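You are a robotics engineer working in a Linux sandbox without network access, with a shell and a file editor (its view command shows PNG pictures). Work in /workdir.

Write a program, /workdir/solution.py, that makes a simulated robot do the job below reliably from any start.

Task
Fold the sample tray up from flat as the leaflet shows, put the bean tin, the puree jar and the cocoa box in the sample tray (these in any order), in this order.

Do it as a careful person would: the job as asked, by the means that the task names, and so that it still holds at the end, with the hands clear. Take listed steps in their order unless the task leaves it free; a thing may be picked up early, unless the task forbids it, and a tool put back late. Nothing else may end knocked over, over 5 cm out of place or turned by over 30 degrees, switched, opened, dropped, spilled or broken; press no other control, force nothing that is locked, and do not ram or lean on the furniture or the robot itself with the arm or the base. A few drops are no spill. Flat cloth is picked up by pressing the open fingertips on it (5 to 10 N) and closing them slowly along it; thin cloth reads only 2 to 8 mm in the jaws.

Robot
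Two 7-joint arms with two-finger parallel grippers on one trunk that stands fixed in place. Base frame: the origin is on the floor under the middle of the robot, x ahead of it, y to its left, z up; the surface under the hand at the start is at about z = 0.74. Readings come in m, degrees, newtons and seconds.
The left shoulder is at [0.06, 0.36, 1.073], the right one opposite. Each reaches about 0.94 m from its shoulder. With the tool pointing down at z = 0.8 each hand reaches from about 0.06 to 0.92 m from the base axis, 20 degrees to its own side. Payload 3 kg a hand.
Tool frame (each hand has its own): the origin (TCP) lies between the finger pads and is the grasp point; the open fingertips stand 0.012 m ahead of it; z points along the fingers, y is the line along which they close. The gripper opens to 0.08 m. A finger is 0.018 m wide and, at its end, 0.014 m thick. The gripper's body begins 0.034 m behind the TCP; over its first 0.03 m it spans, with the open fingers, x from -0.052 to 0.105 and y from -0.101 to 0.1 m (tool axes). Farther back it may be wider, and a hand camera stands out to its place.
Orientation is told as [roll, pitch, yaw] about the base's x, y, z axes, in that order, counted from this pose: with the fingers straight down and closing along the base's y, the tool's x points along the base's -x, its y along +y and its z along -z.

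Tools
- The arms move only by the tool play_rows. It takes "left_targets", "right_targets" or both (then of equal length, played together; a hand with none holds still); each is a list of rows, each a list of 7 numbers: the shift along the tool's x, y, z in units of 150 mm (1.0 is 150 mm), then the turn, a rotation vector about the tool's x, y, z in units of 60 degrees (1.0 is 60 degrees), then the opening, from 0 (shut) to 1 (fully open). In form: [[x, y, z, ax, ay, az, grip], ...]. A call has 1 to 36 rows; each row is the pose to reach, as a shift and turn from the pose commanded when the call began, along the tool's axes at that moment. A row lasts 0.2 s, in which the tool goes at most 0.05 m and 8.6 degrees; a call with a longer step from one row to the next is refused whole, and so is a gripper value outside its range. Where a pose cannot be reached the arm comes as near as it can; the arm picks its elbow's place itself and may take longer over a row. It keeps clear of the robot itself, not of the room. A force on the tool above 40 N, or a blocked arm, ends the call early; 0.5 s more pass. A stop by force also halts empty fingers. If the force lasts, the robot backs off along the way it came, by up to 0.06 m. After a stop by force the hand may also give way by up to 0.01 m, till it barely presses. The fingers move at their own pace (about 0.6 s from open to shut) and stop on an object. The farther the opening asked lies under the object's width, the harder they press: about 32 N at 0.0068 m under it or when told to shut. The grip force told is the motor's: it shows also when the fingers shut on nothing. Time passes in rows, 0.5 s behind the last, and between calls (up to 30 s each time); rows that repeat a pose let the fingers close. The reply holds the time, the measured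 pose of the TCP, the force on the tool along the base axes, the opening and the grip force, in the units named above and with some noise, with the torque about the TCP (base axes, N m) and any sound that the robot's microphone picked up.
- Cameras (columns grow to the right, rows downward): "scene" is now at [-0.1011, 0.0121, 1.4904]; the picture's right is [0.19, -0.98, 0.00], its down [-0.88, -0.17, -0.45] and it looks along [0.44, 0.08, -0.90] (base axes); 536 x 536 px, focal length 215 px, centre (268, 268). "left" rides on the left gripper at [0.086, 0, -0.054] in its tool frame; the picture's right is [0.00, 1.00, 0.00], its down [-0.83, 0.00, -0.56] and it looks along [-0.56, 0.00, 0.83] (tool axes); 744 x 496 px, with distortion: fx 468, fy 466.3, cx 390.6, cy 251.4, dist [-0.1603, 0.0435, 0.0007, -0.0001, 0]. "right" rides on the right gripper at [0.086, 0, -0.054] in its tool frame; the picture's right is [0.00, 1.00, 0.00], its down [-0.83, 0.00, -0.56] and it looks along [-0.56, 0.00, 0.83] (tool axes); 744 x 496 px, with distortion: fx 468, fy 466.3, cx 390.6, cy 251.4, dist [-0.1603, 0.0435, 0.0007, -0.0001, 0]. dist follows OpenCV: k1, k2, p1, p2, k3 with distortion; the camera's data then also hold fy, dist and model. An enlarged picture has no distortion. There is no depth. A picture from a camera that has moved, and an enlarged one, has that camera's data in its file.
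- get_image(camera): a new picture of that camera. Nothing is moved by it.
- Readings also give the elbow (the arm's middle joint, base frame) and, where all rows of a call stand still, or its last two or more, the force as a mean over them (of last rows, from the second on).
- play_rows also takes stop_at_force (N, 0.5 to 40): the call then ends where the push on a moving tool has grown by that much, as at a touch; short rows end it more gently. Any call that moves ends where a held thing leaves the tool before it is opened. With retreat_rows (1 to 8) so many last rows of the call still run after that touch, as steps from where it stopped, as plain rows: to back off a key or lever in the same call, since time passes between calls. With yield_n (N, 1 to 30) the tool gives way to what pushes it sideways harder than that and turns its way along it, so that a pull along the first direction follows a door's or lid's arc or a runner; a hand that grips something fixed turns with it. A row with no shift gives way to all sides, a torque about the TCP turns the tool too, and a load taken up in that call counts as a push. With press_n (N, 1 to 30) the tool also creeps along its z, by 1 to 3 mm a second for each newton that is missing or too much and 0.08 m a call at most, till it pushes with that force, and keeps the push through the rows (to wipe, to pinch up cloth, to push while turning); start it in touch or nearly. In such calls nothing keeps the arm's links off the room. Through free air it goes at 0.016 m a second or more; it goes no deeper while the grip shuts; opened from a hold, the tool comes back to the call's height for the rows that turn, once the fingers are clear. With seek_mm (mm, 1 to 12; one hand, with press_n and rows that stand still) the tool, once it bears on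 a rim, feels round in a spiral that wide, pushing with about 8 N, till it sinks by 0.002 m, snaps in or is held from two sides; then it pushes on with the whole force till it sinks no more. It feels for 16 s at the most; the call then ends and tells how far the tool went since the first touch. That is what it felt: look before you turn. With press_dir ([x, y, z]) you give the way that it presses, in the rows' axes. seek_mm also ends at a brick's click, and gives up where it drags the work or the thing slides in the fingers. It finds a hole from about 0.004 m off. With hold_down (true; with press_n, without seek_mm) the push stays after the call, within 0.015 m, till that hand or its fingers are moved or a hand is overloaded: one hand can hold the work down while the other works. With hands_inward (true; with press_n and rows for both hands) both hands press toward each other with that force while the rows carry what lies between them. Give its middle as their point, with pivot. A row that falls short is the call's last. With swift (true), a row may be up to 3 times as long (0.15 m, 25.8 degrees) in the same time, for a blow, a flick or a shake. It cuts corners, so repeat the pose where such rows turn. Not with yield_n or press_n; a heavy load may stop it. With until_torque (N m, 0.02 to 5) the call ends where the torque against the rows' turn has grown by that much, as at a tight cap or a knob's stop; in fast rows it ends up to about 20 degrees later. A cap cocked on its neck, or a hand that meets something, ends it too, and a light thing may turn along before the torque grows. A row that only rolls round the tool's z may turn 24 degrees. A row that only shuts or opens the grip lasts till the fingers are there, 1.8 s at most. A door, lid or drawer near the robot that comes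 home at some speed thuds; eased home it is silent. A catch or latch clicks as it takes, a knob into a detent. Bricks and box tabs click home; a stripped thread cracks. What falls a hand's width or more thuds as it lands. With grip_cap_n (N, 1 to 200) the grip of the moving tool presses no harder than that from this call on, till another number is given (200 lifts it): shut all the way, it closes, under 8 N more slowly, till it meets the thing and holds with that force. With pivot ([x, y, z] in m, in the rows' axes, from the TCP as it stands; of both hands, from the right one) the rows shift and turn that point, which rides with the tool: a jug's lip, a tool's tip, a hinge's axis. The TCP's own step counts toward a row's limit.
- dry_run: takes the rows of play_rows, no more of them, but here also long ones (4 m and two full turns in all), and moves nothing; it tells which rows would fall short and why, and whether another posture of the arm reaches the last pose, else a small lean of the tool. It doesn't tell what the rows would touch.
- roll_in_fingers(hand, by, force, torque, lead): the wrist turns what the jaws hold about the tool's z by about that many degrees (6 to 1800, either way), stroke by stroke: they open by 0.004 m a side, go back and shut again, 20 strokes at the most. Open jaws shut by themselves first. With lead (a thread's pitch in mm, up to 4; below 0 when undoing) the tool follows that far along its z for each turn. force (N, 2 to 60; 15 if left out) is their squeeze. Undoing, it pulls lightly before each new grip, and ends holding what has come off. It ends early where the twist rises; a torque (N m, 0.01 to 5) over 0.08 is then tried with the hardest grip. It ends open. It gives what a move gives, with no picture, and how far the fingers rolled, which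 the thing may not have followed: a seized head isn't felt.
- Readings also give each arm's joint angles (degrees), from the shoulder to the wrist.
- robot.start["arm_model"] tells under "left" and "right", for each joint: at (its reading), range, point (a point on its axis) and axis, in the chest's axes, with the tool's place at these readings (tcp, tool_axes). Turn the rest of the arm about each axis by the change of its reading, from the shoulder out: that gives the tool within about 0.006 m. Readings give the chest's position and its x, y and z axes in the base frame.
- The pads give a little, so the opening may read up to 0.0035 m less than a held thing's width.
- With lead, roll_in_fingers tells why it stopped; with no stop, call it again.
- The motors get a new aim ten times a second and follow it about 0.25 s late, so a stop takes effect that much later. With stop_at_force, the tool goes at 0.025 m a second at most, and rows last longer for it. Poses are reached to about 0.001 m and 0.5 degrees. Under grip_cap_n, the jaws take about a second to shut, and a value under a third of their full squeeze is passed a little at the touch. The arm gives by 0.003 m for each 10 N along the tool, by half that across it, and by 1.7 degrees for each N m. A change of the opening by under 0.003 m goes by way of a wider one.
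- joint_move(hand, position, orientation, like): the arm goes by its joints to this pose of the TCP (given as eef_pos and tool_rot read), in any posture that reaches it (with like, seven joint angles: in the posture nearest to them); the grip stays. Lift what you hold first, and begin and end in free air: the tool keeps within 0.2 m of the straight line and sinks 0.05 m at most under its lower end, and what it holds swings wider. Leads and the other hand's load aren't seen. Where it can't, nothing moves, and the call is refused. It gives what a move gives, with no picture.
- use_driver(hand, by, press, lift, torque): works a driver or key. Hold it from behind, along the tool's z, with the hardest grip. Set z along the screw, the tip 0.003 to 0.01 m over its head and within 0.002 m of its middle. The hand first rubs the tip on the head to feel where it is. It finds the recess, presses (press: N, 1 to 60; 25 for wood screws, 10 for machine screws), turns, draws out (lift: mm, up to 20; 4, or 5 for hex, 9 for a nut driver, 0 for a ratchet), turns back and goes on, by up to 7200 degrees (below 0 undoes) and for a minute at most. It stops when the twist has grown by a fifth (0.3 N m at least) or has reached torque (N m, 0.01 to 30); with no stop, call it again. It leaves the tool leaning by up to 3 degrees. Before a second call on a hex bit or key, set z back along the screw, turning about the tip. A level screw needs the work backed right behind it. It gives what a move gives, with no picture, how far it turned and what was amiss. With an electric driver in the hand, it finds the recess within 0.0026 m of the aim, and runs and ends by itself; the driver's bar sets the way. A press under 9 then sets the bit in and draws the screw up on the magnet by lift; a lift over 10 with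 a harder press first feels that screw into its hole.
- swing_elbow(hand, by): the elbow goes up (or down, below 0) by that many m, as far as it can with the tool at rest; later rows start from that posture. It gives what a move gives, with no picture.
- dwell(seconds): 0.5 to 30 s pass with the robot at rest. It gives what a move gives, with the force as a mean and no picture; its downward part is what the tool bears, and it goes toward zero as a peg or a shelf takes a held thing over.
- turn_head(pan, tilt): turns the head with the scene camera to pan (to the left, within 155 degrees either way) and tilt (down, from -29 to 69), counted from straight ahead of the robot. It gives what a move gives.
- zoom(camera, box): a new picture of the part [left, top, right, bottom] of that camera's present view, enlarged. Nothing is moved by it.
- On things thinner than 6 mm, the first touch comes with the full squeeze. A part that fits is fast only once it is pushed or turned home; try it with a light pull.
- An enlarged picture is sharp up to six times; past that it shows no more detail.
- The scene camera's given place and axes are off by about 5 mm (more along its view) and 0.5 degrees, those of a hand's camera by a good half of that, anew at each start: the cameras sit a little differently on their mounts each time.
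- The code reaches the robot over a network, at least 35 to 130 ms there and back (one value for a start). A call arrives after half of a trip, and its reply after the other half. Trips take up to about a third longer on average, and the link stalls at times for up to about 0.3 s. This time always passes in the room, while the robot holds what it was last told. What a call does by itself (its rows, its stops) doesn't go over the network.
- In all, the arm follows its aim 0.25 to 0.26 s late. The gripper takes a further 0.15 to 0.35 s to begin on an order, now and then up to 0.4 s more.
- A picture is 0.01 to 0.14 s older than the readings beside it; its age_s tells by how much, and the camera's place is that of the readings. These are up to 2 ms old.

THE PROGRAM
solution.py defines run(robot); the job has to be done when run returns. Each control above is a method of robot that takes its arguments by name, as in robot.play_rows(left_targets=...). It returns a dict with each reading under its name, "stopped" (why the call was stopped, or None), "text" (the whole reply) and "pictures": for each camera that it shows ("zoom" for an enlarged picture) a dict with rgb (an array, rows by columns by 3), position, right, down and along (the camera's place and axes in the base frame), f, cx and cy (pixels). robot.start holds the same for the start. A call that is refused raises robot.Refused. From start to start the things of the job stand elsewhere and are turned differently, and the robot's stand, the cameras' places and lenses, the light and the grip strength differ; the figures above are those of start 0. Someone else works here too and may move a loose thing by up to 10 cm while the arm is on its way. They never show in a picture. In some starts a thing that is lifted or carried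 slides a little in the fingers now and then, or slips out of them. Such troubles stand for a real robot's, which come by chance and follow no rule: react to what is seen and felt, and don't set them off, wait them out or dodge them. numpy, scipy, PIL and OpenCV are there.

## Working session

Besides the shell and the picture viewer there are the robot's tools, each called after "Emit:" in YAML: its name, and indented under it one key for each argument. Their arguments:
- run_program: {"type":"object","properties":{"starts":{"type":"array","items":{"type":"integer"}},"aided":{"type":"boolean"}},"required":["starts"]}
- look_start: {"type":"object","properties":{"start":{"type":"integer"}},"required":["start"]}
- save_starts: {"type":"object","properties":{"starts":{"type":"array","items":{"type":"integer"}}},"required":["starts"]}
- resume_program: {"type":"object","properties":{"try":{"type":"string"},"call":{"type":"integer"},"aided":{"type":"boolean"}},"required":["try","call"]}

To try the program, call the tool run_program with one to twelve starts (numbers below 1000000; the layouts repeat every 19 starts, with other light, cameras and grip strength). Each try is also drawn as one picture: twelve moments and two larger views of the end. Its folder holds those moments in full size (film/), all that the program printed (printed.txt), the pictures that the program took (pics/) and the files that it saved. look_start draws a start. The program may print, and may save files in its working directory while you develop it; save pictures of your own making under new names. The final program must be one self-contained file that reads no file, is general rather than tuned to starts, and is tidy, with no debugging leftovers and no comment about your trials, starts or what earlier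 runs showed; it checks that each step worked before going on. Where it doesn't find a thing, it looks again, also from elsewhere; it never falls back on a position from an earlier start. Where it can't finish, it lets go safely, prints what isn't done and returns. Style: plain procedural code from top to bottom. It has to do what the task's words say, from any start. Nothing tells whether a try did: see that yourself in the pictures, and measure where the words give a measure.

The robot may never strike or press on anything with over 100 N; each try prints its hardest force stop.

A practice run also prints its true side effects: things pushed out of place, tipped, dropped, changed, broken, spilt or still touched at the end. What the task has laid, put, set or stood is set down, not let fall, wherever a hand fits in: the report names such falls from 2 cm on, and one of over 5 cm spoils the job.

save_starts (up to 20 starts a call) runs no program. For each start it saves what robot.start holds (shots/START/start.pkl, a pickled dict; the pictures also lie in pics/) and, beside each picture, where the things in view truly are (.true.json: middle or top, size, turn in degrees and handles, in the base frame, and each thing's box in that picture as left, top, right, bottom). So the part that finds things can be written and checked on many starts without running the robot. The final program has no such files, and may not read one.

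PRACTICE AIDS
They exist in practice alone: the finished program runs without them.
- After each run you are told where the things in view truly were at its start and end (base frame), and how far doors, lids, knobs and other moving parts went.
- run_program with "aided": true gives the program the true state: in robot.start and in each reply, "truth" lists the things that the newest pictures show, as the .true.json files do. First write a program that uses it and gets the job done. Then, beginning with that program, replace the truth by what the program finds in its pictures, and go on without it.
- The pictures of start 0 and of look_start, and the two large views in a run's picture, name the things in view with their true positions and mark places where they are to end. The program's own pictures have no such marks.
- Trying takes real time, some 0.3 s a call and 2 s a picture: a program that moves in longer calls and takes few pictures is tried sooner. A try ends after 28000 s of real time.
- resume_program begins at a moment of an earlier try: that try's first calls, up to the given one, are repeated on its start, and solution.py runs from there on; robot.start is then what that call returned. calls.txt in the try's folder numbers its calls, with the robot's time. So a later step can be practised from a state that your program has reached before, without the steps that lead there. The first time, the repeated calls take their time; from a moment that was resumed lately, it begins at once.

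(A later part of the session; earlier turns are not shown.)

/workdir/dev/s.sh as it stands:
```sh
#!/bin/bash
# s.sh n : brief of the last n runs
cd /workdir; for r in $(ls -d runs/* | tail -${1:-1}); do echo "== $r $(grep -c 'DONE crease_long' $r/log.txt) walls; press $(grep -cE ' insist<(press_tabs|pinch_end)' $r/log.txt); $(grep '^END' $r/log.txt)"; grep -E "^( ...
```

Emit:
run_program:
  starts: [57,59,60,61,62,65,66,67,69,70,72,73]
  aided: true

```text
start 57: the program ran to its end; ended at 579 s after 358 calls; force stops 3, the hardest at 44 N; side effects: sample tray left back ear is still touched; picture: runs/062_start57/film.png
truly, at the start (base frame, m): sample tray middle [0.496, 0.041, 0.741], turned 84.0 degrees; bean tin middle [0.476, 0.354, 0.765], turned 27.0 degrees; sample tray inside top [0.492, 0.041, 0.742], turned 84.0 degrees; puree jar middle [0.576, -0.257, 0.764], turned 158.0 degrees; cocoa box middle [0.36, -0.274, 0.763], turned -75.0 degrees; sample tray right wall top middle [0.514, 0.205, 0.741], turned to 0.0 degrees (shut 90.0, open 0.0); sample tray right outer wall middle [0.51, 0.175, 0.741], turned to 0.0 degrees (shut 90.0, open 0.0); sample tray right inner wall middle [0.517, 0.235, 0.741], turned to 0.0 degrees (shut 90.0, open 0.0); sample tray right front ear middle [0.603, 0.163, 0.741], turned to 0.0 degrees (shut 90.0, open 0.0); sample tray right back ear middle [0.418, 0.183, 0.741], turned to 0.0 degrees (shut 90.0, open 0.0); sample tray front wall middle [0.59, 0.031, 0.741], turned to 0.0 degrees (shut 90.0, open 0.0); sample tray back wall middle [0.402, 0.051, 0.741], turned to 0.0 degrees (shut 90.0, open 0.0); leaflet middle [0.806, 0.039, 0.873], turned -94.0 degrees; sample tray left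 front ear middle [0.574, -0.101, 0.741], turned to 0.0 degrees (shut 90.0, open 0.0); sample tray left inner wall middle [0.474, -0.154, 0.741], turned to 0.0 degrees (shut 90.0, open 0.0); sample tray left outer wall middle [0.481, -0.093, 0.741], turned to 0.0 degrees (shut 90.0, open 0.0)
truly, at the end (base frame, m): sample tray middle [0.558, -0.608, 0.986], turned 8.0 degrees; bean tin middle [0.448, 0.421, 0.765], turned 27.0 degrees; puree jar middle [0.544, -0.31, 0.764], turned 158.0 degrees; cocoa box middle [0.366, -0.411, 0.763], turned -75.0 degrees; sample tray left back ear middle [0.419, -0.565, 1.042], turned to -7.8 degrees (shut 90.0, open 0.0); sample tray left outer wall middle [0.425, -0.627, 0.988], turned to 0.2 degrees (shut 90.0, open 0.0); sample tray left wall top middle [0.394, -0.632, 0.988], turned to 0.4 degrees (shut 90.0, open 0.0); sample tray left inner wall middle [0.364, -0.636, 0.989], turned to -0.0 degrees (shut 90.0, open 0.0); sample tray back wall middle [0.55, -0.55, 1.041], turned to 69.1 degrees (shut 90.0, open 0.0); sample tray left front ear middle [0.461, -0.669, 0.998], turned to 87.5 degrees (shut 90.0, open 0.0); sample tray front wall middle [0.568, -0.681, 0.984], turned to 87.8 degrees (shut 90.0, open 0.0); sample tray right back ear middle [0.68, -0.525, 1.038], turned to -13.0 degrees (shut 90.0, open 0.0); sample tray right outer wall middle [0.691, -0.589, 0.984], turned to 0.0 degrees (shut 90.0, open 0.0); sample tray right wall top middle [0.722, -0.585, 0.983], turned to 0.9 degrees (shut 90.0, open 0.0); sample tray right front ear middle [0.7, -0.667, 0.978], turned to -13.0 degrees (shut 90.0, open 0.0); sample tray right inner wall middle [0.752, -0.581, 0.983], turned to 0.1 degrees (shut 90.0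, open 0.0)
truly, parts that move: sample tray right wall top turns from 90 (shut) to 0 (open) degrees: 0 at the start, -0.1 to 1.2 on the way, 0.9 at the end; sample tray right outer wall turns from 90 (shut) to 0 (open) degrees: 0 at the start, -0.1 to 0 on the way, 0 at the end; sample tray right inner wall turns from 90 (shut) to 0 (open) degrees: 0 at the start, 0 to 0.1 on the way, 0.1 at the end; sample tray right front ear turns from 90 (shut) to 0 (open) degrees: 0 at the start, -27.7 to 0 on the way, -13 at the end; sample tray right back ear turns from 90 (shut) to 0 (open) degrees: 0 at the start, -28.1 to 0 on the way, -13 at the end; sample tray front wall turns from 90 (shut) to 0 (open) degrees: 0 at the start, 0 to 150.2 on the way, 87.8 at the end; sample tray back wall turns from 90 (shut) to 0 (open) degrees: 0 at the start, 0 to 150.3 on the way, 69.1 at the end; sample tray left front ear turns from 90 (shut) to 0 (open) degrees: 0 at the start, -27.7 to 147.2 on the way, 87.5 at the end

start 59: the program ran to its end; ended at 907 s after 461 calls; force stops 0; side effects: none; picture: runs/062_start59/film.png
truly, at the start (base frame, m): sample tray middle [0.616, -0.098, 0.741], turned -103.0 degrees; bean tin middle [0.512, 0.259, 0.765], turned -135.0 degrees; sample tray inside top [0.62, -0.099, 0.742], turned -103.0 degrees; puree jar middle [0.523, -0.284, 0.766], turned -74.0 degrees; cocoa box middle [0.762, -0.35, 0.763], turned 106.0 degrees; sample tray left front ear middle [0.555, 0.052, 0.741], turned to 0.0 degrees (shut 90.0, open 0.0); sample tray left outer wall middle [0.646, 0.033, 0.741], turned to 0.0 degrees (shut 90.0, open 0.0); sample tray left wall top middle [0.653, 0.063, 0.741], turned to -0.0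 degrees (shut 90.0, open 0.0); sample tray front wall middle [0.524, -0.077, 0.741], turned to 0.0 degrees (shut 90.0, open 0.0); sample tray left inner wall middle [0.659, 0.093, 0.741], turned to -0.0 degrees (shut 90.0, open 0.0); sample tray right inner wall middle [0.573, -0.289, 0.741], turned to 0.0 degrees (shut 90.0, open 0.0); sample tray right wall top middle [0.58, -0.259, 0.741], turned to 0.0 degrees (shut 90.0, open 0.0); sample tray right outer wall middle [0.587, -0.229, 0.741], turned to -0.0 degrees (shut 90.0, open 0.0); sample tray left back ear middle [0.736, 0.011, 0.741], turned to 0.0 degrees (shut 90.0, open 0.0); sample tray right front ear middle [0.496, -0.207, 0.741], turned to 0.0 degrees (shut 90.0, open 0.0); sample tray right back ear middle [0.678, -0.248, 0.741], turned to 0.0 degrees (shut 90.0, open 0.0)
truly, at the end (base frame, m): sample tray middle [0.538, 0.001, 0.741], turned -91.0 degrees; bean tin middle [0.539, 0.058, 0.767], turned 132.0 degrees; sample tray inside top [0.542, 0.0, 0.742], turned -91.0 degrees; puree jar middle [0.534, -0.057, 0.766], turned 14.0 degrees; cocoa box middle [0.537, -0.001, 0.765], turned 179.0 degrees
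truly, parts that move: sample tray left front ear turns from 90 (shut) to 0 (open) degrees: 0 at the start, -22.3 to 147.7 on the way, 89.5 at the end; sample tray left outer wall turns from 90 (shut) to 0 (open) degrees: 0 at the start, 0 to 90.5 on the way, 89.5 at the end; sample tray left wall top turns from 90 (shut) to 0 (open) degrees: -0 at the start, -0.2 to 89.2 on the way, 87.9 at the end; sample tray front wall turns from 90 (shut) to 0 (open) degrees: 0 at the start, 0 to 147.1 on the way, 85.6 at the end; sample tray left inner wall turns from 90 (shut) to 0 (open) degrees: -0 at the start, -0 to 138.4 on the way, 91.3 at the end; sample tray right inner wall turns from 90 (shut) to 0 (open) degrees: 0 at the start, 0 to 137.5 on the way, 92 at the end; sample tray right wall top turns from 90 (shut) to 0 (open) degrees: 0 at the start, 0 to 88.7 on the way, 87.2 at the end; sample tray right outer wall turns from 90 (shut) to 0 (open) degrees: -0 at the start, -0 to 90.5 on the way, 89.5 at the end

start 60: the program ran to its end; ended at 1054 s after 554 calls; force stops 2, the hardest at 40 N; side effects: none; picture: runs/062_start60/film.png
truly, at the start (base frame, m): sample tray middle [0.467, -0.231, 0.741], turned -80.0 degrees; bean tin middle [0.348, 0.465, 0.765], turned 31.0 degrees; sample tray inside top [0.47, -0.23, 0.742], turned -80.0 degrees; puree jar middle [0.303, -0.216, 0.764], turned -17.0 degrees; cocoa box middle [0.517, 0.074, 0.763], turned -54.0 degrees; leaflet middle [0.798, 0.002, 0.873], turned -93.0 degrees; sample tray front wall middle [0.374, -0.248, 0.741], turned to 0.0 degrees (shut 90.0, open 0.0); sample tray right front ear middle [0.399, -0.378, 0.741], turned to 0.0 degrees (shut 90.0, open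 0.0); sample tray right outer wall middle [0.491, -0.363, 0.741], turned to 0.0 degrees (shut 90.0, open 0.0); sample tray left back ear middle [0.534, -0.084, 0.741], turned to 0.0 degrees (shut 90.0, open 0.0); sample tray right wall top middle [0.496, -0.394, 0.741], turned to 0.0 degrees (shut 90.0, open 0.0); sample tray left inner wall middle [0.431, -0.039, 0.741], turned to 0.0 degrees (shut 90.0, open 0.0); sample tray right inner wall middle [0.502, -0.423, 0.741], turned to 0.0 degrees (shut 90.0, open 0.0); sample tray back wall middle [0.56, -0.214, 0.741], turned to 0.0 degrees (shut 90.0, open 0.0); sample tray left wall top middle [0.437, -0.068, 0.741], turned to 0.0 degrees (shut 90.0, open 0.0); sample tray right back ear middle [0.582, -0.345, 0.741], turned to 0.0 degrees (shut 90.0, open 0.0)
truly, at the end (base frame, m): sample tray middle [0.438, 0.001, 0.741], turned -89.0 degrees; bean tin middle [0.434, 0.054, 0.767], turned -59.0 degrees; sample tray inside top [0.442, 0.001, 0.742], turned -89.0 degrees; puree jar middle [0.433, -0.055, 0.766], turned 73.0 degrees; cocoa box middle [0.435, -0.003, 0.765], turned -179.0 degrees
truly, parts that move: sample tray front wall turns from 90 (shut) to 0 (open) degrees: 0 at the start, 0 to 144.3 on the way, 86 at the end; sample tray right front ear turns from 90 (shut) to 0 (open) degrees: 0 at the start, -13.2 to 152.8 on the way, 89.5 at the end; sample tray right outer wall turns from 90 (shut) to 0 (open) degrees: 0 at the start, 0 to 90.6 on the way, 89.5 at the end; sample tray left back ear turns from 90 (shut) to 0 (open) degrees: 0 at the start, -27.7 to 143.6 on the way, 89.5 at the end; sample tray right wall top turns from 90 (shut) to 0 (open) degrees: 0 at the start, 0 to 89 on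 the way, 87.6 at the end; sample tray left inner wall turns from 90 (shut) to 0 (open) degrees: 0 at the start, 0 to 135.9 on the way, 91.5 at the end; sample tray right inner wall turns from 90 (shut) to 0 (open) degrees: 0 at the start, 0 to 134.8 on the way, 91.7 at the end; sample tray back wall turns from 90 (shut) to 0 (open) degrees: 0 at the start, 0 to 149.3 on the way, 86.2 at the end

start 61: the program ran to its end; ended at 1064 s after 545 calls; force stops 0; side effects: none; picture: runs/062_start61/film.png
truly, at the start (base frame, m): sample tray middle [0.573, 0.027, 0.741], turned 134.0 degrees; bean tin middle [0.477, 0.397, 0.765], turned -74.0 degrees; sample tray inside top [0.57, 0.024, 0.742], turned 134.0 degrees; puree jar middle [0.669, -0.321, 0.764], turned 1.0 degrees; cocoa box middle [0.602, -0.24, 0.763], turned -51.0 degrees; sample tray left back ear middle [0.598, -0.133, 0.741], turned to 0.0 degrees (shut 90.0, open 0.0); sample tray right front ear middle [0.547, 0.187, 0.741], turned to 0.0 degrees (shut 90.0, open 0.0); sample tray right outer wall middle [0.479, 0.123, 0.741], turned to 0.0 degrees (shut 90.0, open 0.0); sample tray right wall top middle [0.457, 0.145, 0.741], turned to 0.0 degrees (shut 90.0, open 0.0); sample tray right inner wall middle [0.436, 0.167, 0.741], turned to 0.0 degrees (shut 90.0, open 0.0); sample tray left inner wall middle [0.709, -0.114, 0.741], turned to 0.0 degrees (shut 90.0, open 0.0); sample tray front wall middle [0.64, 0.093, 0.741], turned to 0.0 degrees (shut 90.0, open 0.0); sample tray left wall top middle [0.688, -0.092, 0.741], turned to 0.0 degrees (shut 90.0, open 0.0); sample tray left outer wall middle [0.666, -0.07, 0.741], turned to 0.0 degrees (shut 90.0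, open 0.0); sample tray back wall middle [0.505, -0.039, 0.741], turned to 0.0 degrees (shut 90.0, open 0.0); sample tray right back ear middle [0.413, 0.057, 0.741], turned to 0.0 degrees (shut 90.0, open 0.0)
truly, at the end (base frame, m): sample tray middle [0.561, 0.003, 0.741], turned 89.0 degrees; bean tin middle [0.567, 0.062, 0.767], turned -170.0 degrees; sample tray inside top [0.557, 0.003, 0.742], turned 89.0 degrees; puree jar middle [0.56, -0.056, 0.766], turned 95.0 degrees; cocoa box middle [0.562, 0.002, 0.765], turned 0.0 degrees
truly, parts that move: sample tray left back ear turns from 90 (shut) to 0 (open) degrees: 0 at the start, -27.7 to 145.4 on the way, 89.6 at the end; sample tray right front ear turns from 90 (shut) to 0 (open) degrees: 0 at the start, -23.2 to 150 on the way, 89.6 at the end; sample tray right outer wall turns from 90 (shut) to 0 (open) degrees: 0 at the start, -0.1 to 90.6 on the way, 89.5 at the end; sample tray right wall top turns from 90 (shut) to 0 (open) degrees: 0 at the start, 0 to 88.6 on the way, 87.4 at the end; sample tray right inner wall turns from 90 (shut) to 0 (open) degrees: 0 at the start, 0 to 138.8 on the way, 91.8 at the end; sample tray left inner wall turns from 90 (shut) to 0 (open) degrees: 0 at the start, 0 to 135.6 on the way, 92.4 at the end; sample tray front wall turns from 90 (shut) to 0 (open) degrees: 0 at the start, 0 to 147.5 on the way, 86.8 at the end; sample tray left wall top turns from 90 (shut) to 0 (open) degrees: 0 at the start, 0 to 88.3 on the way, 86.9 at the end

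start 62: the program ran to its end; ended at 1104 s after 579 calls; force stops 0; side effects: none; picture: runs/062_start62/film.png
truly, at the start (base frame, m): sample tray middle [0.461, -0.065, 0.741], turned 125.0 degrees; bean tin middle [0.463, 0.293, 0.765], turned -154.0 degrees; sample tray inside top [0.458, -0.067, 0.742], turned 125.0 degrees; puree jar middle [0.378, -0.362, 0.764], turned 64.0 degrees; cocoa box middle [0.49, -0.28, 0.763], turned -54.0 degrees; sample tray left back ear middle [0.462, -0.227, 0.741], turned to 0.0 degrees (shut 90.0, open 0.0); sample tray left inner wall middle [0.574, -0.225, 0.741], turned to 0.0 degrees (shut 90.0, open 0.0); sample tray left wall top middle [0.556, -0.2, 0.741], turned to 0.0 degrees (shut 90.0, open 0.0); sample tray left outer wall middle [0.539, -0.175, 0.741], turned to 0.0 degrees (shut 90.0, open 0.0); sample tray back wall middle [0.384, -0.119, 0.741], turned to 0.0 degrees (shut 90.0, open 0.0); sample tray right outer wall middle [0.384, 0.045, 0.741], turned to 0.0 degrees (shut 90.0, open 0.0); sample tray right wall top middle [0.366, 0.07, 0.741], turned to 0.0 degrees (shut 90.0, open 0.0); sample tray right front ear middle [0.461, 0.097, 0.741], turned to 0.0 degrees (shut 90.0, open 0.0); sample tray right inner wall middle [0.349, 0.095, 0.741], turned to 0.0 degrees (shut 90.0, open 0.0); sample tray right back ear middle [0.309, -0.01, 0.741], turned to 0.0 degrees (shut 90.0, open 0.0); sample tray front wall middle [0.539, -0.011, 0.741], turned to 0.0 degrees (shut 90.0, open 0.0)
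truly, at the end (base frame, m): sample tray middle [0.459, -0.013, 0.741], turned 93.0 degrees; bean tin middle [0.456, 0.047, 0.767], turned 131.0 degrees; sample tray inside top [0.455, -0.014, 0.742], turned 93.0 degrees; puree jar middle [0.459, -0.074, 0.766], turned 155.0 degrees; cocoa box middle [0.457, -0.012, 0.765], turned 2.0 degrees
truly, parts that move: sample tray left back ear turns from 90 (shut) to 0 (open) degrees: 0 at the start, -27.7 to 147 on the way, 89.5 at the end; sample tray left inner wall turns from 90 (shut) to 0 (open) degrees: 0 at the start, 0 to 136.1 on the way, 92.3 at the end; sample tray left wall top turns from 90 (shut) to 0 (open) degrees: 0 at the start, 0 to 88.8 on the way, 87 at the end; sample tray left outer wall turns from 90 (shut) to 0 (open) degrees: 0 at the start, 0 to 90.6 on the way, 89.5 at the end; sample tray back wall turns from 90 (shut) to 0 (open) degrees: 0 at the start, 0 to 150 on the way, 86.1 at the end; sample tray right outer wall turns from 90 (shut) to 0 (open) degrees: 0 at the start, 0 to 90.6 on the way, 89.5 at the end; sample tray right wall top turns from 90 (shut) to 0 (open) degrees: 0 at the start, -1.5 to 87.4 on the way, 87.4 at the end; sample tray right front ear turns from 90 (shut) to 0 (open) degrees: 0 at the start, -16.5 to 142.6 on the way, 89.6 at the end

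start 65: the program ran to its end; ended at 987 s after 492 calls; force stops 0; side effects: none; picture: runs/062_start65/film.png
truly, at the start (base frame, m): sample tray middle [0.431, -0.073, 0.741], turned 55.0 degrees; bean tin middle [0.496, 0.321, 0.765], turned 160.0 degrees; sample tray inside top [0.428, -0.071, 0.742], turned 55.0 degrees; puree jar middle [0.588, -0.433, 0.764], turned -2.0 degrees; cocoa box middle [0.441, -0.465, 0.763], turned -84.0 degrees; sample tray right inner wall middle [0.542, 0.088, 0.741], turned to 0.0 degrees (shut 90.0, open 0.0); sample tray right wall top middle [0.525, 0.063, 0.741], turned to 0.0 degrees (shut 90.0, open 0.0); sample tray right outer wall middle [0.507, 0.037, 0.741], turned to 0.0 degrees (shut 90.0, open 0.0); sample tray right front ear middle [0.583, -0.017, 0.741], turned to 0.0 degrees (shut 90.0, open 0.0); sample tray left front ear middle [0.432, -0.236, 0.741], turned to 0.0 degrees (shut 90.0, open 0.0); sample tray right back ear middle [0.43, 0.089, 0.741], turned to 0.0 degrees (shut 90.0, open 0.0); espresso cup middle [0.86, 0.26, 0.768], turned -10.0 degrees; sample tray left inner wall middle [0.32, -0.235, 0.741], turned to 0.0 degrees (shut 90.0, open 0.0); leaflet middle [0.782, -0.159, 0.873], turned -99.0 degrees; sample tray left wall top middle [0.337, -0.21, 0.741], turned to 0.0 degrees (shut 90.0, open 0.0); sample tray left outer wall middle [0.355, -0.184, 0.741], turned to 0.0 degrees (shut 90.0, open 0.0)
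truly, at the end (base frame, m): sample tray middle [0.416, -0.001, 0.741], turned 91.0 degrees; bean tin middle [0.413, 0.057, 0.767], turned 71.0 degrees; sample tray inside top [0.412, -0.001, 0.742], turned 91.0 degrees; puree jar middle [0.419, -0.059, 0.766], turned 29.0 degrees; cocoa box middle [0.411, 0.001, 0.765], turned 1.0 degrees
truly, parts that move: sample tray right inner wall turns from 90 (shut) to 0 (open) degrees: 0 at the start, 0 to 135 on the way, 92.1 at the end; sample tray right wall top turns from 90 (shut) to 0 (open) degrees: 0 at the start, -0.1 to 88.5 on the way, 87.2 at the end; sample tray right outer wall turns from 90 (shut) to 0 (open) degrees: 0 at the start, 0 to 90.5 on the way, 89.5 at the end; sample tray right front ear turns from 90 (shut) to 0 (open) degrees: 0 at the start, -27.5 to 144.2 on the way, 89.5 at the end; sample tray left front ear turns from 90 (shut) to 0 (open) degrees: 0 at the start, -27.5 to 144.2 on the way, 89.5 at the end; sample tray right back ear turns from 90 (shut) to 0 (open) degrees: 0 at the start, -8.5 to 147.4 on the way, 89.5 at the end; sample tray left inner wall turns from 90 (shut) to 0 (open) degrees: 0 at the start, 0 to 136.2 on the way, 92.6 at the end; sample tray left wall top turns from 90 (shut) to 0 (open) degrees: 0 at the start, 0 to 88.3 on the way, 86.7 at the end

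start 66: the program ran to its end; ended at 1078 s after 573 calls; force stops 2, the hardest at 40 N; side effects: none; picture: runs/062_start66/film.png
truly, at the start (base frame, m): sample tray middle [0.358, -0.079, 0.741], turned 87.0 degrees; bean tin middle [0.414, 0.308, 0.765], turned -17.0 degrees; sample tray inside top [0.354, -0.078, 0.742], turned 87.0 degrees; puree jar middle [0.554, -0.297, 0.764], turned -79.0 degrees; cocoa box middle [0.579, -0.381, 0.763], turned 123.0 degrees; sample tray left inner wall middle [0.35, -0.274, 0.741], turned to 0.0 degrees (shut 90.0, open 0.0); sample tray left front ear middle [0.445, -0.216, 0.741], turned to 0.0 degrees (shut 90.0, open 0.0); sample tray left wall top middle [0.351, -0.244, 0.741], turned to 0.0 degrees (shut 90.0, open 0.0); sample tray right front ear middle [0.457, 0.05, 0.741], turned to 0.0 degrees (shut 90.0, open 0.0); sample tray left outer wall middle [0.352, -0.213, 0.741], turned to 0.0 degrees (shut 90.0, open 0.0); sample tray right wall top middle [0.366, 0.087, 0.741], turned to 0.0 degrees (shut 90.0, open 0.0); sample tray right outer wall middle [0.365, 0.056, 0.741], turned to 0.0 degrees (shut 90.0, open 0.0); sample tray right inner wall middle [0.367, 0.117, 0.741], turned to 0.0 degrees (shut 90.0, open 0.0); sample tray front wall middle [0.453, -0.083, 0.741], turned to 0.0 degrees (shut 90.0, open 0.0); sample tray left back ear middle [0.259, -0.207, 0.741], turned to 0.0 degrees (shut 90.0, open 0.0); sample tray right back ear middle [0.272, 0.058, 0.741], turned to 0.0 degrees (shut 90.0, open 0.0)
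truly, at the end (base frame, m): sample tray middle [0.417, -0.003, 0.741], turned 90.0 degrees; bean tin middle [0.423, 0.06, 0.767], turned -106.0 degrees; sample tray inside top [0.413, -0.003, 0.742], turned 90.0 degrees; puree jar middle [0.415, -0.064, 0.766], turned 20.0 degrees; cocoa box middle [0.424, -0.004, 0.765], turned -180.0 degrees
truly, parts that move: sample tray left inner wall turns from 90 (shut) to 0 (open) degrees: 0 at the start, 0 to 137 on the way, 91.7 at the end; sample tray left front ear turns from 90 (shut) to 0 (open) degrees: 0 at the start, -26 to 151.1 on the way, 89.6 at the end; sample tray left wall top turns from 90 (shut) to 0 (open) degrees: 0 at the start, 0 to 89 on the way, 87.6 at the end; sample tray right front ear turns from 90 (shut) to 0 (open) degrees: 0 at the start, -26 to 152.1 on the way, 89.6 at the end; sample tray left outer wall turns from 90 (shut) to 0 (open) degrees: 0 at the start, -0.1 to 90.6 on the way, 89.5 at the end; sample tray right wall top turns from 90 (shut) to 0 (open) degrees: 0 at the start, -0.2 to 89 on the way, 87.7 at the end; sample tray right outer wall turns from 90 (shut) to 0 (open) degrees: 0 at the start, -0.1 to 90.6 on the way, 89.5 at the end; sample tray right inner wall turns from 90 (shut) to 0 (open) degrees: 0 at the start, 0 to 137.6 on the way, 91.6 at the end

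start 67: the program ran to its end; ended at 1129 s after 601 calls; force stops 3, the hardest at 40 N; side effects: none; picture: runs/062_start67/film.png
truly, at the start (base frame, m): sample tray middle [0.526, 0.138, 0.741], turned -111.0 degrees; bean tin middle [0.362, 0.355, 0.765], turned 42.0 degrees; sample tray inside top [0.53, 0.136, 0.742], turned -111.0 degrees; puree jar middle [0.489, -0.357, 0.764], turned 104.0 degrees; cocoa box middle [0.527, -0.197, 0.763], turned 127.0 degrees; sample tray left wall top middle [0.584, 0.292, 0.741], turned to 0.0 degrees (shut 90.0, open 0.0); sample tray left outer wall middle [0.574, 0.263, 0.741], turned to 0.0 degrees (shut 90.0, open 0.0); sample tray left inner wall middle [0.595, 0.321, 0.741], turned to 0.0 degrees (shut 90.0, open 0.0); sample tray left front ear middle [0.486, 0.295, 0.741], turned to 0.0 degrees (shut 90.0, open 0.0); sample tray left back ear middle [0.66, 0.229, 0.741], turned to 0.0 degrees (shut 90.0, open 0.0); sample tray right inner wall middle [0.457, -0.045, 0.741], turned to 0.0 degrees (shut 90.0, open 0.0); sample tray front wall middle [0.438, 0.171, 0.741], turned to 0.0 degrees (shut 90.0, open 0.0); sample tray right back ear middle [0.566, -0.02, 0.741], turned to 0.0 degrees (shut 90.0, open 0.0); sample tray back wall middle [0.615, 0.104, 0.741], turned to 0.0 degrees (shut 90.0, open 0.0); sample tray right wall top middle [0.468, -0.017, 0.741], turned to 0.0 degrees (shut 90.0, open 0.0); sample tray right outer wall middle [0.479, 0.012, 0.741], turned to 0.0 degrees (shut 90.0, open 0.0)
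truly, at the end (base frame, m): sample tray middle [0.441, 0.004, 0.741], turned -90.0 degrees; bean tin middle [0.437, 0.055, 0.767], turned -47.0 degrees; sample tray inside top [0.445, 0.004, 0.742], turned -90.0 degrees; puree jar middle [0.436, -0.056, 0.766], turned -166.0 degrees; cocoa box middle [0.439, 0.002, 0.765], turned 180.0 degrees
truly, parts that move: sample tray left wall top turns from 90 (shut) to 0 (open) degrees: 0 at the start, 0 to 89 on the way, 87.7 at the end; sample tray left outer wall turns from 90 (shut) to 0 (open) degrees: 0 at the start, -0.1 to 90.6 on the way, 89.5 at the end; sample tray left inner wall turns from 90 (shut) to 0 (open) degrees: 0 at the start, -0.1 to 138.4 on the way, 91.6 at the end; sample tray left front ear turns from 90 (shut) to 0 (open) degrees: 0 at the start, -26.4 to 153.1 on the way, 89.6 at the end; sample tray left back ear turns from 90 (shut) to 0 (open) degrees: 0 at the start, -21 to 149.4 on the way, 89.6 at the end; sample tray right inner wall turns from 90 (shut) to 0 (open) degrees: 0 at the start, 0 to 136.8 on the way, 91.8 at the end; sample tray front wall turns from 90 (shut) to 0 (open) degrees: 0 at the start, 0 to 148.5 on the way, 87 at the end; sample tray right back ear turns from 90 (shut) to 0 (open) degrees: 0 at the start, -21 to 143.1 on the way, 89.6 at the end

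start 69: the program ran to its end; ended at 1220 s after 630 calls; force stops 0; side effects: none; picture: runs/062_start69/film.png
truly, at the start (base frame, m): sample tray middle [0.377, 0.101, 0.741], turned -115.0 degrees; bean tin middle [0.361, 0.552, 0.765], turned -158.0 degrees; sample tray inside top [0.381, 0.099, 0.742], turned -115.0 degrees; puree jar middle [0.581, -0.111, 0.764], turned 69.0 degrees; cocoa box middle [0.552, -0.237, 0.763], turned 139.0 degrees; sample tray left inner wall middle [0.46, 0.278, 0.741], turned to 0.0 degrees (shut 90.0, open 0.0); sample tray left wall top middle [0.447, 0.251, 0.741], turned to 0.0 degrees (shut 90.0, open 0.0); sample tray left outer wall middle [0.434, 0.223, 0.741], turned to 0.0 degrees (shut 90.0, open 0.0); sample tray left back ear middle [0.518, 0.182, 0.741], turned to 0.0 degrees (shut 90.0, open 0.0); leaflet middle [0.755, 0.02, 0.873], turned -92.0 degrees; sample tray left front ear middle [0.349, 0.261, 0.741], turned to 0.0 degrees (shut 90.0, open 0.0); sample tray right back ear middle [0.405, -0.059, 0.741], turned to 0.0 degrees (shut 90.0, open 0.0); espresso cup middle [0.81, 0.41, 0.768], turned -10.0 degrees; sample tray back wall middle [0.463, 0.061, 0.741], turned to 0.0 degrees (shut 90.0, open 0.0); sample tray right outer wall middle [0.32, -0.021, 0.741], turned to 0.0 degrees (shut 90.0, open 0.0); sample tray right wall top middle [0.307, -0.049, 0.741], turned to 0.0 degrees (shut 90.0, open 0.0)
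truly, at the end (base frame, m): sample tray middle [0.41, 0.0, 0.741], turned -90.0 degrees; bean tin middle [0.411, 0.055, 0.767], turned 113.0 degrees; sample tray inside top [0.414, 0.0, 0.742], turned -90.0 degrees; puree jar middle [0.411, -0.064, 0.766], turned 155.0 degrees; cocoa box middle [0.411, 0.001, 0.765], turned -180.0 degrees
truly, parts that move: sample tray left inner wall turns from 90 (shut) to 0 (open) degrees: 0 at the start, -0.7 to 139.3 on the way, 92.5 at the end; sample tray left wall top turns from 90 (shut) to 0 (open) degrees: 0 at the start, -0.3 to 88.1 on the way, 86.8 at the end; sample tray left outer wall turns from 90 (shut) to 0 (open) degrees: 0 at the start, -0.1 to 90.6 on the way, 89.5 at the end; sample tray left back ear turns from 90 (shut) to 0 (open) degrees: 0 at the start, -26.3 to 151.9 on the way, 89.6 at the end; sample tray left front ear turns from 90 (shut) to 0 (open) degrees: 0 at the start, -31.1 to 147.5 on the way, 89.6 at the end; sample tray right back ear turns from 90 (shut) to 0 (open) degrees: 0 at the start, -26.3 to 151.6 on the way, 89.6 at the end; sample tray back wall turns from 90 (shut) to 0 (open) degrees: 0 at the start, 0 to 148.5 on the way, 88.4 at the end; sample tray right outer wall turns from 90 (shut) to 0 (open) degrees: 0 at the start, 0 to 90.6 on the way, 89.5 at the end

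start 70: the program ran to its end; ended at 1140 s after 623 calls; force stops 0; side effects: none; picture: runs/062_start70/film.png
truly, at the start (base frame, m): sample tray middle [0.695, 0.114, 0.741], turned -122.0 degrees; bean tin middle [0.614, 0.408, 0.765], turned 163.0 degrees; sample tray inside top [0.699, 0.112, 0.742], turned -122.0 degrees; puree jar middle [0.714, -0.269, 0.764], turned 4.0 degrees; cocoa box middle [0.623, -0.42, 0.763], turned 169.0 degrees; sample tray front wall middle [0.615, 0.164, 0.741], turned to 0.0 degrees (shut 90.0, open 0.0); sample tray right front ear middle [0.546, 0.05, 0.741], turned to 0.0 degrees (shut 90.0, open 0.0); sample tray left front ear middle [0.687, 0.276, 0.741], turned to 0.0 degrees (shut 90.0, open 0.0); sample tray right outer wall middle [0.624, 0.0, 0.741], turned to 0.0 degrees (shut 90.0, open 0.0); sample tray right inner wall middle [0.591, -0.052, 0.741], turned to 0.0 degrees (shut 90.0, open 0.0); sample tray right wall top middle [0.607, -0.027, 0.741], turned to 0.0 degrees (shut 90.0, open 0.0); sample tray left outer wall middle [0.766, 0.228, 0.741], turned to 0.0 degrees (shut 90.0, open 0.0); sample tray right back ear middle [0.704, -0.048, 0.741], turned to 0.0 degrees (shut 90.0, open 0.0); sample tray left wall top middle [0.783, 0.254, 0.741], turned to 0.0 degrees (shut 90.0, open 0.0); sample tray back wall middle [0.775, 0.063, 0.741], turned to 0.0 degrees (shut 90.0, open 0.0); sample tray left inner wall middle [0.799, 0.28, 0.741], turned to 0.0 degrees (shut 90.0, open 0.0)
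truly, at the end (base frame, m): sample tray middle [0.551, -0.004, 0.741], turned -91.0 degrees; bean tin middle [0.552, 0.055, 0.767], turned 72.0 degrees; sample tray inside top [0.555, -0.004, 0.742], turned -91.0 degrees; puree jar middle [0.544, -0.064, 0.766], turned 96.0 degrees; cocoa box middle [0.549, -0.003, 0.765], turned 179.0 degrees
truly, parts that move: sample tray front wall turns from 90 (shut) to 0 (open) degrees: 0 at the start, 0 to 141.7 on the way, 86 at the end; sample tray right front ear turns from 90 (shut) to 0 (open) degrees: 0 at the start, -8 to 153.6 on the way, 89.5 at the end; sample tray left front ear turns from 90 (shut) to 0 (open) degrees: 0 at the start, -8 to 150.2 on the way, 89.5 at the end; sample tray right outer wall turns from 90 (shut) to 0 (open) degrees: 0 at the start, 0 to 90.5 on the way, 89.5 at the end; sample tray right inner wall turns from 90 (shut) to 0 (open) degrees: 0 at the start, 0 to 131.7 on the way, 92.7 at the end; sample tray right wall top turns from 90 (shut) to 0 (open) degrees: 0 at the start, -0.4 to 88.1 on the way, 86.6 at the end; sample tray left outer wall turns from 90 (shut) to 0 (open) degrees: 0 at the start, -0.1 to 90.5 on the way, 89.5 at the end; sample tray right back ear turns from 90 (shut) to 0 (open) degrees: 0 at the start, -26.1 to 143.8 on the way, 89.5 at the end

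start 72: the program ran to its end; ended at 879 s after 434 calls; force stops 1, the hardest at 40 N; side effects: none; picture: runs/062_start72/film.png
truly, at the start (base frame, m): sample tray middle [0.69, -0.022, 0.741], turned -87.0 degrees; bean tin middle [0.536, 0.259, 0.765], turned 103.0 degrees; sample tray inside top [0.694, -0.022, 0.742], turned -87.0 degrees; puree jar middle [0.6, -0.26, 0.764], turned -75.0 degrees; cocoa box middle [0.755, -0.298, 0.763], turned -19.0 degrees; sample tray left front ear middle [0.59, 0.105, 0.741], turned to 0.0 degrees (shut 90.0, open 0.0); sample tray left inner wall middle [0.68, 0.173, 0.741], turned to 0.0 degrees (shut 90.0, open 0.0); sample tray left wall top middle [0.682, 0.143, 0.741], turned to 0.0 degrees (shut 90.0, open 0.0); sample tray left outer wall middle [0.683, 0.112, 0.741], turned to 0.0 degrees (shut 90.0, open 0.0); sample tray right front ear middle [0.605, -0.16, 0.741], turned to 0.0 degrees (shut 90.0, open 0.0); sample tray left back ear middle [0.776, 0.115, 0.741], turned to 0.0 degrees (shut 90.0, open 0.0); sample tray front wall middle [0.596, -0.027, 0.741], turned to 0.0 degrees (shut 90.0, open 0.0); sample tray right wall top middle [0.699, -0.187, 0.741], turned to 0.0 degrees (shut 90.0, open 0.0); sample tray right inner wall middle [0.701, -0.218, 0.741], turned to 0.0 degrees (shut 90.0, open 0.0); sample tray right outer wall middle [0.697, -0.157, 0.741], turned to 0.0 degrees (shut 90.0, open 0.0); sample tray back wall middle [0.785, -0.017, 0.741], turned to 0.0 degrees (shut 90.0, open 0.0)
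truly, at the end (base frame, m): sample tray middle [0.607, 0.001, 0.741], turned -91.0 degrees; bean tin middle [0.606, 0.054, 0.767], turned 4.0 degrees; sample tray inside top [0.611, 0.0, 0.742], turned -91.0 degrees; puree jar middle [0.603, -0.058, 0.766], turned 13.0 degrees; cocoa box middle [0.607, -0.001, 0.765], turned -2.0 degrees
truly, parts that move: sample tray left front ear turns from 90 (shut) to 0 (open) degrees: 0 at the start, -18.3 to 151.7 on the way, 89.5 at the end; sample tray left inner wall turns from 90 (shut) to 0 (open) degrees: 0 at the start, 0 to 137.3 on the way, 92.4 at the end; sample tray left wall top turns from 90 (shut) to 0 (open) degrees: 0 at the start, 0 to 88.1 on the way, 86.8 at the end; sample tray left outer wall turns from 90 (shut) to 0 (open) degrees: 0 at the start, -0.1 to 90.6 on the way, 89.5 at the end; sample tray right front ear turns from 90 (shut) to 0 (open) degrees: 0 at the start, -18.3 to 148.6 on the way, 89.5 at the end; sample tray left back ear turns from 90 (shut) to 0 (open) degrees: 0 at the start, -23.6 to 146.3 on the way, 89.6 at the end; sample tray front wall turns from 90 (shut) to 0 (open) degrees: 0 at the start, 0 to 145.8 on the way, 85.5 at the end; sample tray right wall top turns from 90 (shut) to 0 (open) degrees: 0 at the start, 0 to 88.4 on the way, 86.9 at the end

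start 73: the program ran to its end; ended at 1130 s after 576 calls; force stops 4, the hardest at 40 N; side effects: none; picture: runs/062_start73/film.png
truly, at the start (base frame, m): sample tray middle [0.379, 0.025, 0.741], turned -118.0 degrees; bean tin middle [0.603, 0.456, 0.765], turned -162.0 degrees; sample tray inside top [0.382, 0.023, 0.742], turned -118.0 degrees; puree jar middle [0.376, -0.235, 0.764], turned -19.0 degrees; cocoa box middle [0.467, -0.286, 0.763], turned 123.0 degrees; leaflet middle [0.706, 0.098, 0.873], turned -102.0 degrees; sample tray left inner wall middle [0.471, 0.197, 0.741], turned to 0.0 degrees (shut 90.0, open 0.0); sample tray left back ear middle [0.524, 0.098, 0.741], turned to 0.0 degrees (shut 90.0, open 0.0); sample tray left wall top middle [0.457, 0.171, 0.741], turned to 0.0 degrees (shut 90.0, open 0.0); sample tray left outer wall middle [0.442, 0.144, 0.741], turned to 0.0 degrees (shut 90.0, open 0.0); sample tray right back ear middle [0.398, -0.136, 0.741], turned to 0.0 degrees (shut 90.0, open 0.0); sample tray left front ear middle [0.36, 0.186, 0.741], turned to 0.0 degrees (shut 90.0, open 0.0); sample tray back wall middle [0.462, -0.02, 0.741], turned to 0.0 degrees (shut 90.0, open 0.0); sample tray right inner wall middle [0.286, -0.147, 0.741], turned to 0.0 degrees (shut 90.0, open 0.0); sample tray right wall top middle [0.301, -0.121, 0.741], turned to 0.0 degrees (shut 90.0, open 0.0); sample tray right outer wall middle [0.315, -0.093, 0.741], turned to 0.0 degrees (shut 90.0, open 0.0)
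truly, at the end (base frame, m): sample tray middle [0.341, 0.006, 0.741], turned -89.0 degrees; bean tin middle [0.343, 0.06, 0.767], turned 109.0 degrees; sample tray inside top [0.345, 0.006, 0.742], turned -89.0 degrees; puree jar middle [0.343, -0.059, 0.766], turned 75.0 degrees; cocoa box middle [0.343, 0.002, 0.765], turned -179.0 degrees
truly, parts that move: sample tray left inner wall turns from 90 (shut) to 0 (open) degrees: 0 at the start, -0.1 to 138.7 on the way, 91.3 at the end; sample tray left back ear turns from 90 (shut) to 0 (open) degrees: 0 at the start, -23.2 to 145.5 on the way, 89.6 at the end; sample tray left wall top turns from 90 (shut) to 0 (open) degrees: 0 at the start, 0 to 89.2 on the way, 87.9 at the end; sample tray left outer wall turns from 90 (shut) to 0 (open) degrees: 0 at the start, -0.1 to 90.6 on the way, 89.5 at the end; sample tray right back ear turns from 90 (shut) to 0 (open) degrees: 0 at the start, -23.2 to 147.2 on the way, 89.6 at the end; sample tray left front ear turns from 90 (shut) to 0 (open) degrees: 0 at the start, -28.3 to 149.7 on the way, 89.6 at the end; sample tray back wall turns from 90 (shut) to 0 (open) degrees: 0 at the start, 0 to 147.4 on the way, 87.4 at the end; sample tray right inner wall turns from 90 (shut) to 0 (open) degrees: 0 at the start, -0.1 to 137.5 on the way, 91.4 at the end
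```

```bash
cd /workdir; C=150 H=8 dev/s.sh 12 | cut -c1-190
```

```text
== runs/062_start57 3 walls; press 0; END 358 cpu 26.5 wall 21:04:28 from 20:53:35
#151 touch_down<lift_panel r [-147.3 -66.5 0.0] F [-0.7 -0.4 0.3] g0.0 stopped in row 16 (right hand): STOP 40 N  t224 j4,15
#153 touch_down<lift_panel r [-147.6 -66.7 0.1] F [0.3 0.1 0.4] g0.0 stopped in row 8 (right hand): STOP 40 N  t228 j4,15
#309 travel<crease_ear r [-79.2 -151.7 44.2] F [0.1 -0.3 1.7] g0.0 stopped in row 2 (right hand): STOP 44 N  t539 j14,7
SAY 316 fold the right ears: the tray is not found.
SAY 322 fold the right ears: the tray is not found.
SAY 328 fold the right ears: the tray is not found.
SAY 334 fold the right ears: the tray is not found.
SAY 340 fold the right ears: the tray is not found.
 [445 0 1.0] bw=88 fw=89 lbe=-13 lfe=-13 rbe=-13 rfe=-13
== runs/062_start59 2 walls; press 35; END 461 cpu 33.3 wall 21:10:28 from 20:53:00
SAY 32 Standing the bean tin aside: the fingers met something beside the bean tin.
SAY 461 The tray is folded and all three things stand in it.
INSIDE box [537 -1 -92] e-0,0,-0 tin [540 58 0] e1,0 jar [535 -57 0] e1,-0
 [538 1 -1.0] bw=86 fw=86 lbe=90 lfe=90 liw=91 low=90 lwt=88 rbe=90 rfe=90 riw=92 row=90 rwt=87
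== runs/062_start60 3 walls; press 28; END 554 cpu 36.7 wall 21:15:46 from 20:54:13
#81 slide<bring_blank l [0.3 316.0 2.2] F [-0.8 0.5 1.1] g80.3 r [-30.1 97.2 2.3] F [-0.7 0.1 1.0] g79.8 stopped in row 13 (right hand): STOP 40 N  t1
#160 meet_edge<lift_panel r [-134.0 -65.6 1.0] F [1.0 1.1 -0.2] g0.0 stopped in row 2 (right hand): STOP 40 N  t259 j13,3
SAY 554 The tray is folded and all three things stand in it.
INSIDE box [432 -3 -90] e-3,0,-1 tin [432 56 0] e-2,2 jar [431 -57 0] e-2,-2
 [438 1 1.0] bw=86 fw=86 lbe=90 lfe=90 liw=92 low=90 lwt=88 rbe=90 rfe=90 riw=92 row=90 rwt=88
== runs/062_start61 4 walls; press 28; END 545 cpu 36.2 wall 21:15:21 from 20:54:14
SAY 490 put the bean tin in the tray: the bean tin is not in the fingers.
SAY 545 The tray is folded and all three things stand in it.
INSIDE box [564 0 -91] e2,-2,-1 tin [570 62 0] e3,0 jar [563 -60 0] e3,-4
 [561 3 -1.0] bw=89 fw=87 lbe=90 lfe=90 liw=92 low=90 lwt=87 rbe=90 rfe=90 riw=92 row=90 rwt=87
== runs/062_start62 2 walls; press 28; END 579 cpu 39.3 wall 21:15:07 from 20:52:58
SAY 388 lock the left end wall: the end wall is not folded between the fingers.
SAY 579 The tray is folded and all three things stand in it.
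INSIDE box [458 -11 -88] e1,1,-0 tin [458 50 0] e2,3 jar [460 -75 0] e1,-1
 [459 -13 3.0] bw=86 fw=87 lbe=90 lfe=90 liw=92 low=90 lwt=87 rbe=90 rfe=90 riw=92 row=90 rwt=87
== runs/062_start65 3 walls; press 47; END 492 cpu 31.3 wall 21:12:18 from 20:53:03
SAY 492 The tray is folded and all three things stand in it.
INSIDE box [409 3 -90] e-2,2,-0 tin [412 58 0] e-1,1 jar [417 -58 0] e-2,1
 [416 -1 1.0] bw=85 fw=86 lbe=90 lfe=90 liw=93 low=90 lwt=87 rbe=90 rfe=90 riw=92 row=90 rwt=87
== runs/062_start66 3 walls; press 29; END 573 cpu 38.5 wall 21:14:53 from 20:53:41
#39 slide<bring_blank l [20.9 148.7 2.2] F [-0.3 0.7 0.2] g79.7 r [26.4 -75.0 2.2] F [-0.1 -0.5 0.7] g80.1 stopped in row 6 (right hand): STOP 40 N  t
#54 slide<bring_blank l [-1.2 113.7 2.4] F [-0.3 0.4 0.2] g79.8 r [1.6 -109.2 2.4] F [0.1 0.4 1.5] g80.1 stopped in row 4 (right hand): STOP 40 N  t79
SAY 546 put the puree jar in the tray: the puree jar is not in the fingers.
SAY 573 The tray is folded and all three things stand in it.
INSIDE box [427 -4 -90] e3,-0,0 tin [426 62 0] e3,2 jar [418 -66 0] e3,-2
 [417 -3 0.0] bw=87 fw=88 lbe=90 lfe=90 liw=92 low=90 lwt=88 rbe=90 rfe=90 riw=92 row=90 rwt=88
== runs/062_start67 3 walls; press 27; END 601 cpu 38.0 wall 21:16:39 from 20:53:39
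#179 meet_edge<lift_panel r [-137.7 -64.1 0.4] F [0.8 -0.4 -0.2] g0.1 stopped in row 2 (right hand): STOP 40 N  t300 j4,12
#220 meet_edge<lift_panel r [-129.3 -66.6 0.8] F [-1.1 0.2 -0.1] g0.0 stopped in row 2 (left hand): STOP 40 N  t356 j3,15
#234 touch_down<lift_panel r [-146.8 -65.5 0.3] F [0.4 -0.5 0.5] g13.6 stopped in row 9 (right hand): STOP 40 N  t379 j4,14
SAY 601 The tray is folded and all three things stand in it.
INSIDE box [436 -1 -91] e-3,-3,-1 tin [434 52 0] e-3,-3 jar [434 -60 0] e-2,-4
 [441 4 0.0] bw=87 fw=87 lbe=90 lfe=90 liw=92 low=90 lwt=88 rbe=90 rfe=90 riw=92 row=90 rwt=87
== runs/062_start69 3 walls; press 32; END 630 cpu 40.8 wall 21:17:37 from 20:53:33
SAY 391 lock the right end wall: the end wall is not folded between the fingers.
SAY 488 lock the left end wall: the end wall is not folded between the fingers.
SAY 630 The tray is folded and all three things stand in it.
INSIDE box [413 -1 -90] e2,-2,0 tin [412 54 0] e1,-1 jar [413 -68 0] e2,-4
 [410 0 0.0] bw=88 fw=89 lbe=90 lfe=90 liw=92 low=90 lwt=87 rbe=90 rfe=90 riw=93 row=90 rwt=87
== runs/062_start70 2 walls; press 33; END 623 cpu 34.4 wall 21:17:36 from 20:54:12
SAY 205 raise the far long wall: the fingers did not meet the card's edge.
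SAY 260 raise the far long wall: the fingers did not meet the card's edge.
SAY 316 raise the far long wall: the fingers did not meet the card's edge.
SAY 623 The tray is folded and all three things stand in it.
INSIDE box [545 -3 -91] e-4,0,0 tin [548 56 0] e-4,1 jar [541 -65 0] e-3,-1
 [551 -4 -1.0] bw=85 fw=86 lbe=90 lfe=90 liw=92 low=90 lwt=87 rbe=90 rfe=90 riw=93 row=90 rwt=87
== runs/062_start72 2 walls; press 34; END 434 cpu 33.7 wall 21:10:44 from 20:54:19
#90 bear_down<hold_tray l [0.7 106.3 2.4] F [-0.3 0.5 2.6] g80.4 stopped in row 4 (left hand): STOP 40 N  t138 j6,0
SAY 90 raise the near long wall: the card is not held down.
SAY 434 The tray is folded and all three things stand in it.
INSIDE box [605 -2 -92] e-2,-1,0 tin [604 52 0] e-2,-2 jar [602 -62 0] e-1,-4
 [607 1 -1.0] bw=88 fw=86 lbe=90 lfe=90 liw=92 low=90 lwt=87 rbe=90 rfe=90 riw=92 row=90 rwt=87
== runs/062_start73 2 walls; press 32; END 576 cpu 38.0 wall 21:15:33 from 20:52:57
#112 lift_panel<crease_long_wall r [-118.6 -66.1 37.8] F [-0.5 -0.9 -0.5] g0.0 stopped in row 20 (left hand): STOP 40 N  t180 j6,24
#127 touch_down<lift_panel r [-147.7 -62.9 0.5] F [0.4 0.2 0.1] g0.4 stopped in row 12 (right hand): STOP 40 N  t207 j8,-1
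#142 meet_edge<lift_panel r [-135.6 -63.0 0.2] F [0.9 0.3 0.6] g0.3 stopped in row 3 (right hand): STOP 40 N  t229 j7,0
#423 meet_edge<lift_panel l [0.0 240.9 0.2] F [-0.1 0.4 0.8] g0.3 stopped in row 2 (left hand): STOP 40 N  t828 j5,1
SAY 549 put the puree jar in the tray: the puree jar is not in the fingers.
SAY 576 The tray is folded and all three things stand in it.
INSIDE box [344 -1 -89] e1,-3,0 tin [344 60 0] e1,0 jar [345 -64 0] e2,-5
 [341 6 1.0] bw=87 fw=88 lbe=90 lfe=90 liw=91 low=90 lwt=88 rbe=90 rfe=90 riw=91 row=90 rwt=88
```

```bash
cd /workdir; grep -nE "^(INSPECT|SAY|DONE)" runs/062_start57/log.txt | cut -c1-170 | head -24
```

```text
25:DONE move_thing 21 None
45:DONE move_thing 38 None
69:DONE slide 60 None
90:DONE slide 79 None
112:DONE slide 99 None
134:DONE move_thing 118 None
151:INSPECT 132 [410.1 -9.0 0.6] [0 0] TRUE [410 -10 0.0] 
168:INSPECT 146 [410.1 -9.0 0.6] [0 0] TRUE [410 -10 0.0] 
201:DONE crease_long_wall 178 None
206:INSPECT 182 [412.7 -10.0 1.4] [0 0] TRUE [413 -11 1.0] bw=4
218:INSPECT 192 [412.7 -10.0 1.4] [0 0] TRUE [413 -11 1.0] bw=4
245:DONE crease_long_wall 218 None
251:INSPECT 223 [414.0 -10.4 2.1] [92 0] TRUE [414 -11 2.0] bw=90 lbe=-13 rbe=-13
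262:INSPECT 232 [414.0 -10.4 2.1] [122 0] TRUE [414 -11 2.0] bw=90 lbe=-13 rbe=-13
288:DONE crease_long_wall 257 None
294:INSPECT 262 [413.1 -11.0 1.4] [92 91] TRUE [413 -12 1.0] bw=90 fw=90 lbe=-13 lfe=-13 rbe=-13 rfe=-13
306:INSPECT 272 [413.1 -11.0 1.4] [92 90] TRUE [413 -12 1.0] bw=90 fw=90 lbe=-13 lfe=-13 rbe=-13 rfe=-13
316:DONE drag 281 None
333:INSPECT 295 [445.6 1.0 0.6] [91 90 -14 40] TRUE [445 0 1.0] bw=88 fw=89 lbe=-13 lfe=-13 rbe=-13 rfe=-13
348:SAY 309 Trying to fold the right ears: stopped in row 2 (right hand): the force on the tool passed its limit at 44 N (the readings are from after the stop); the comma
357:SAY 316 Trying to fold the right ears: the tray is not found.
365:SAY 322 Trying to fold the right ears: the tray is not found.
373:SAY 328 Trying to fold the right ears: the tray is not found.
381:SAY 334 Trying to fold the right ears: the tray is not found.
```

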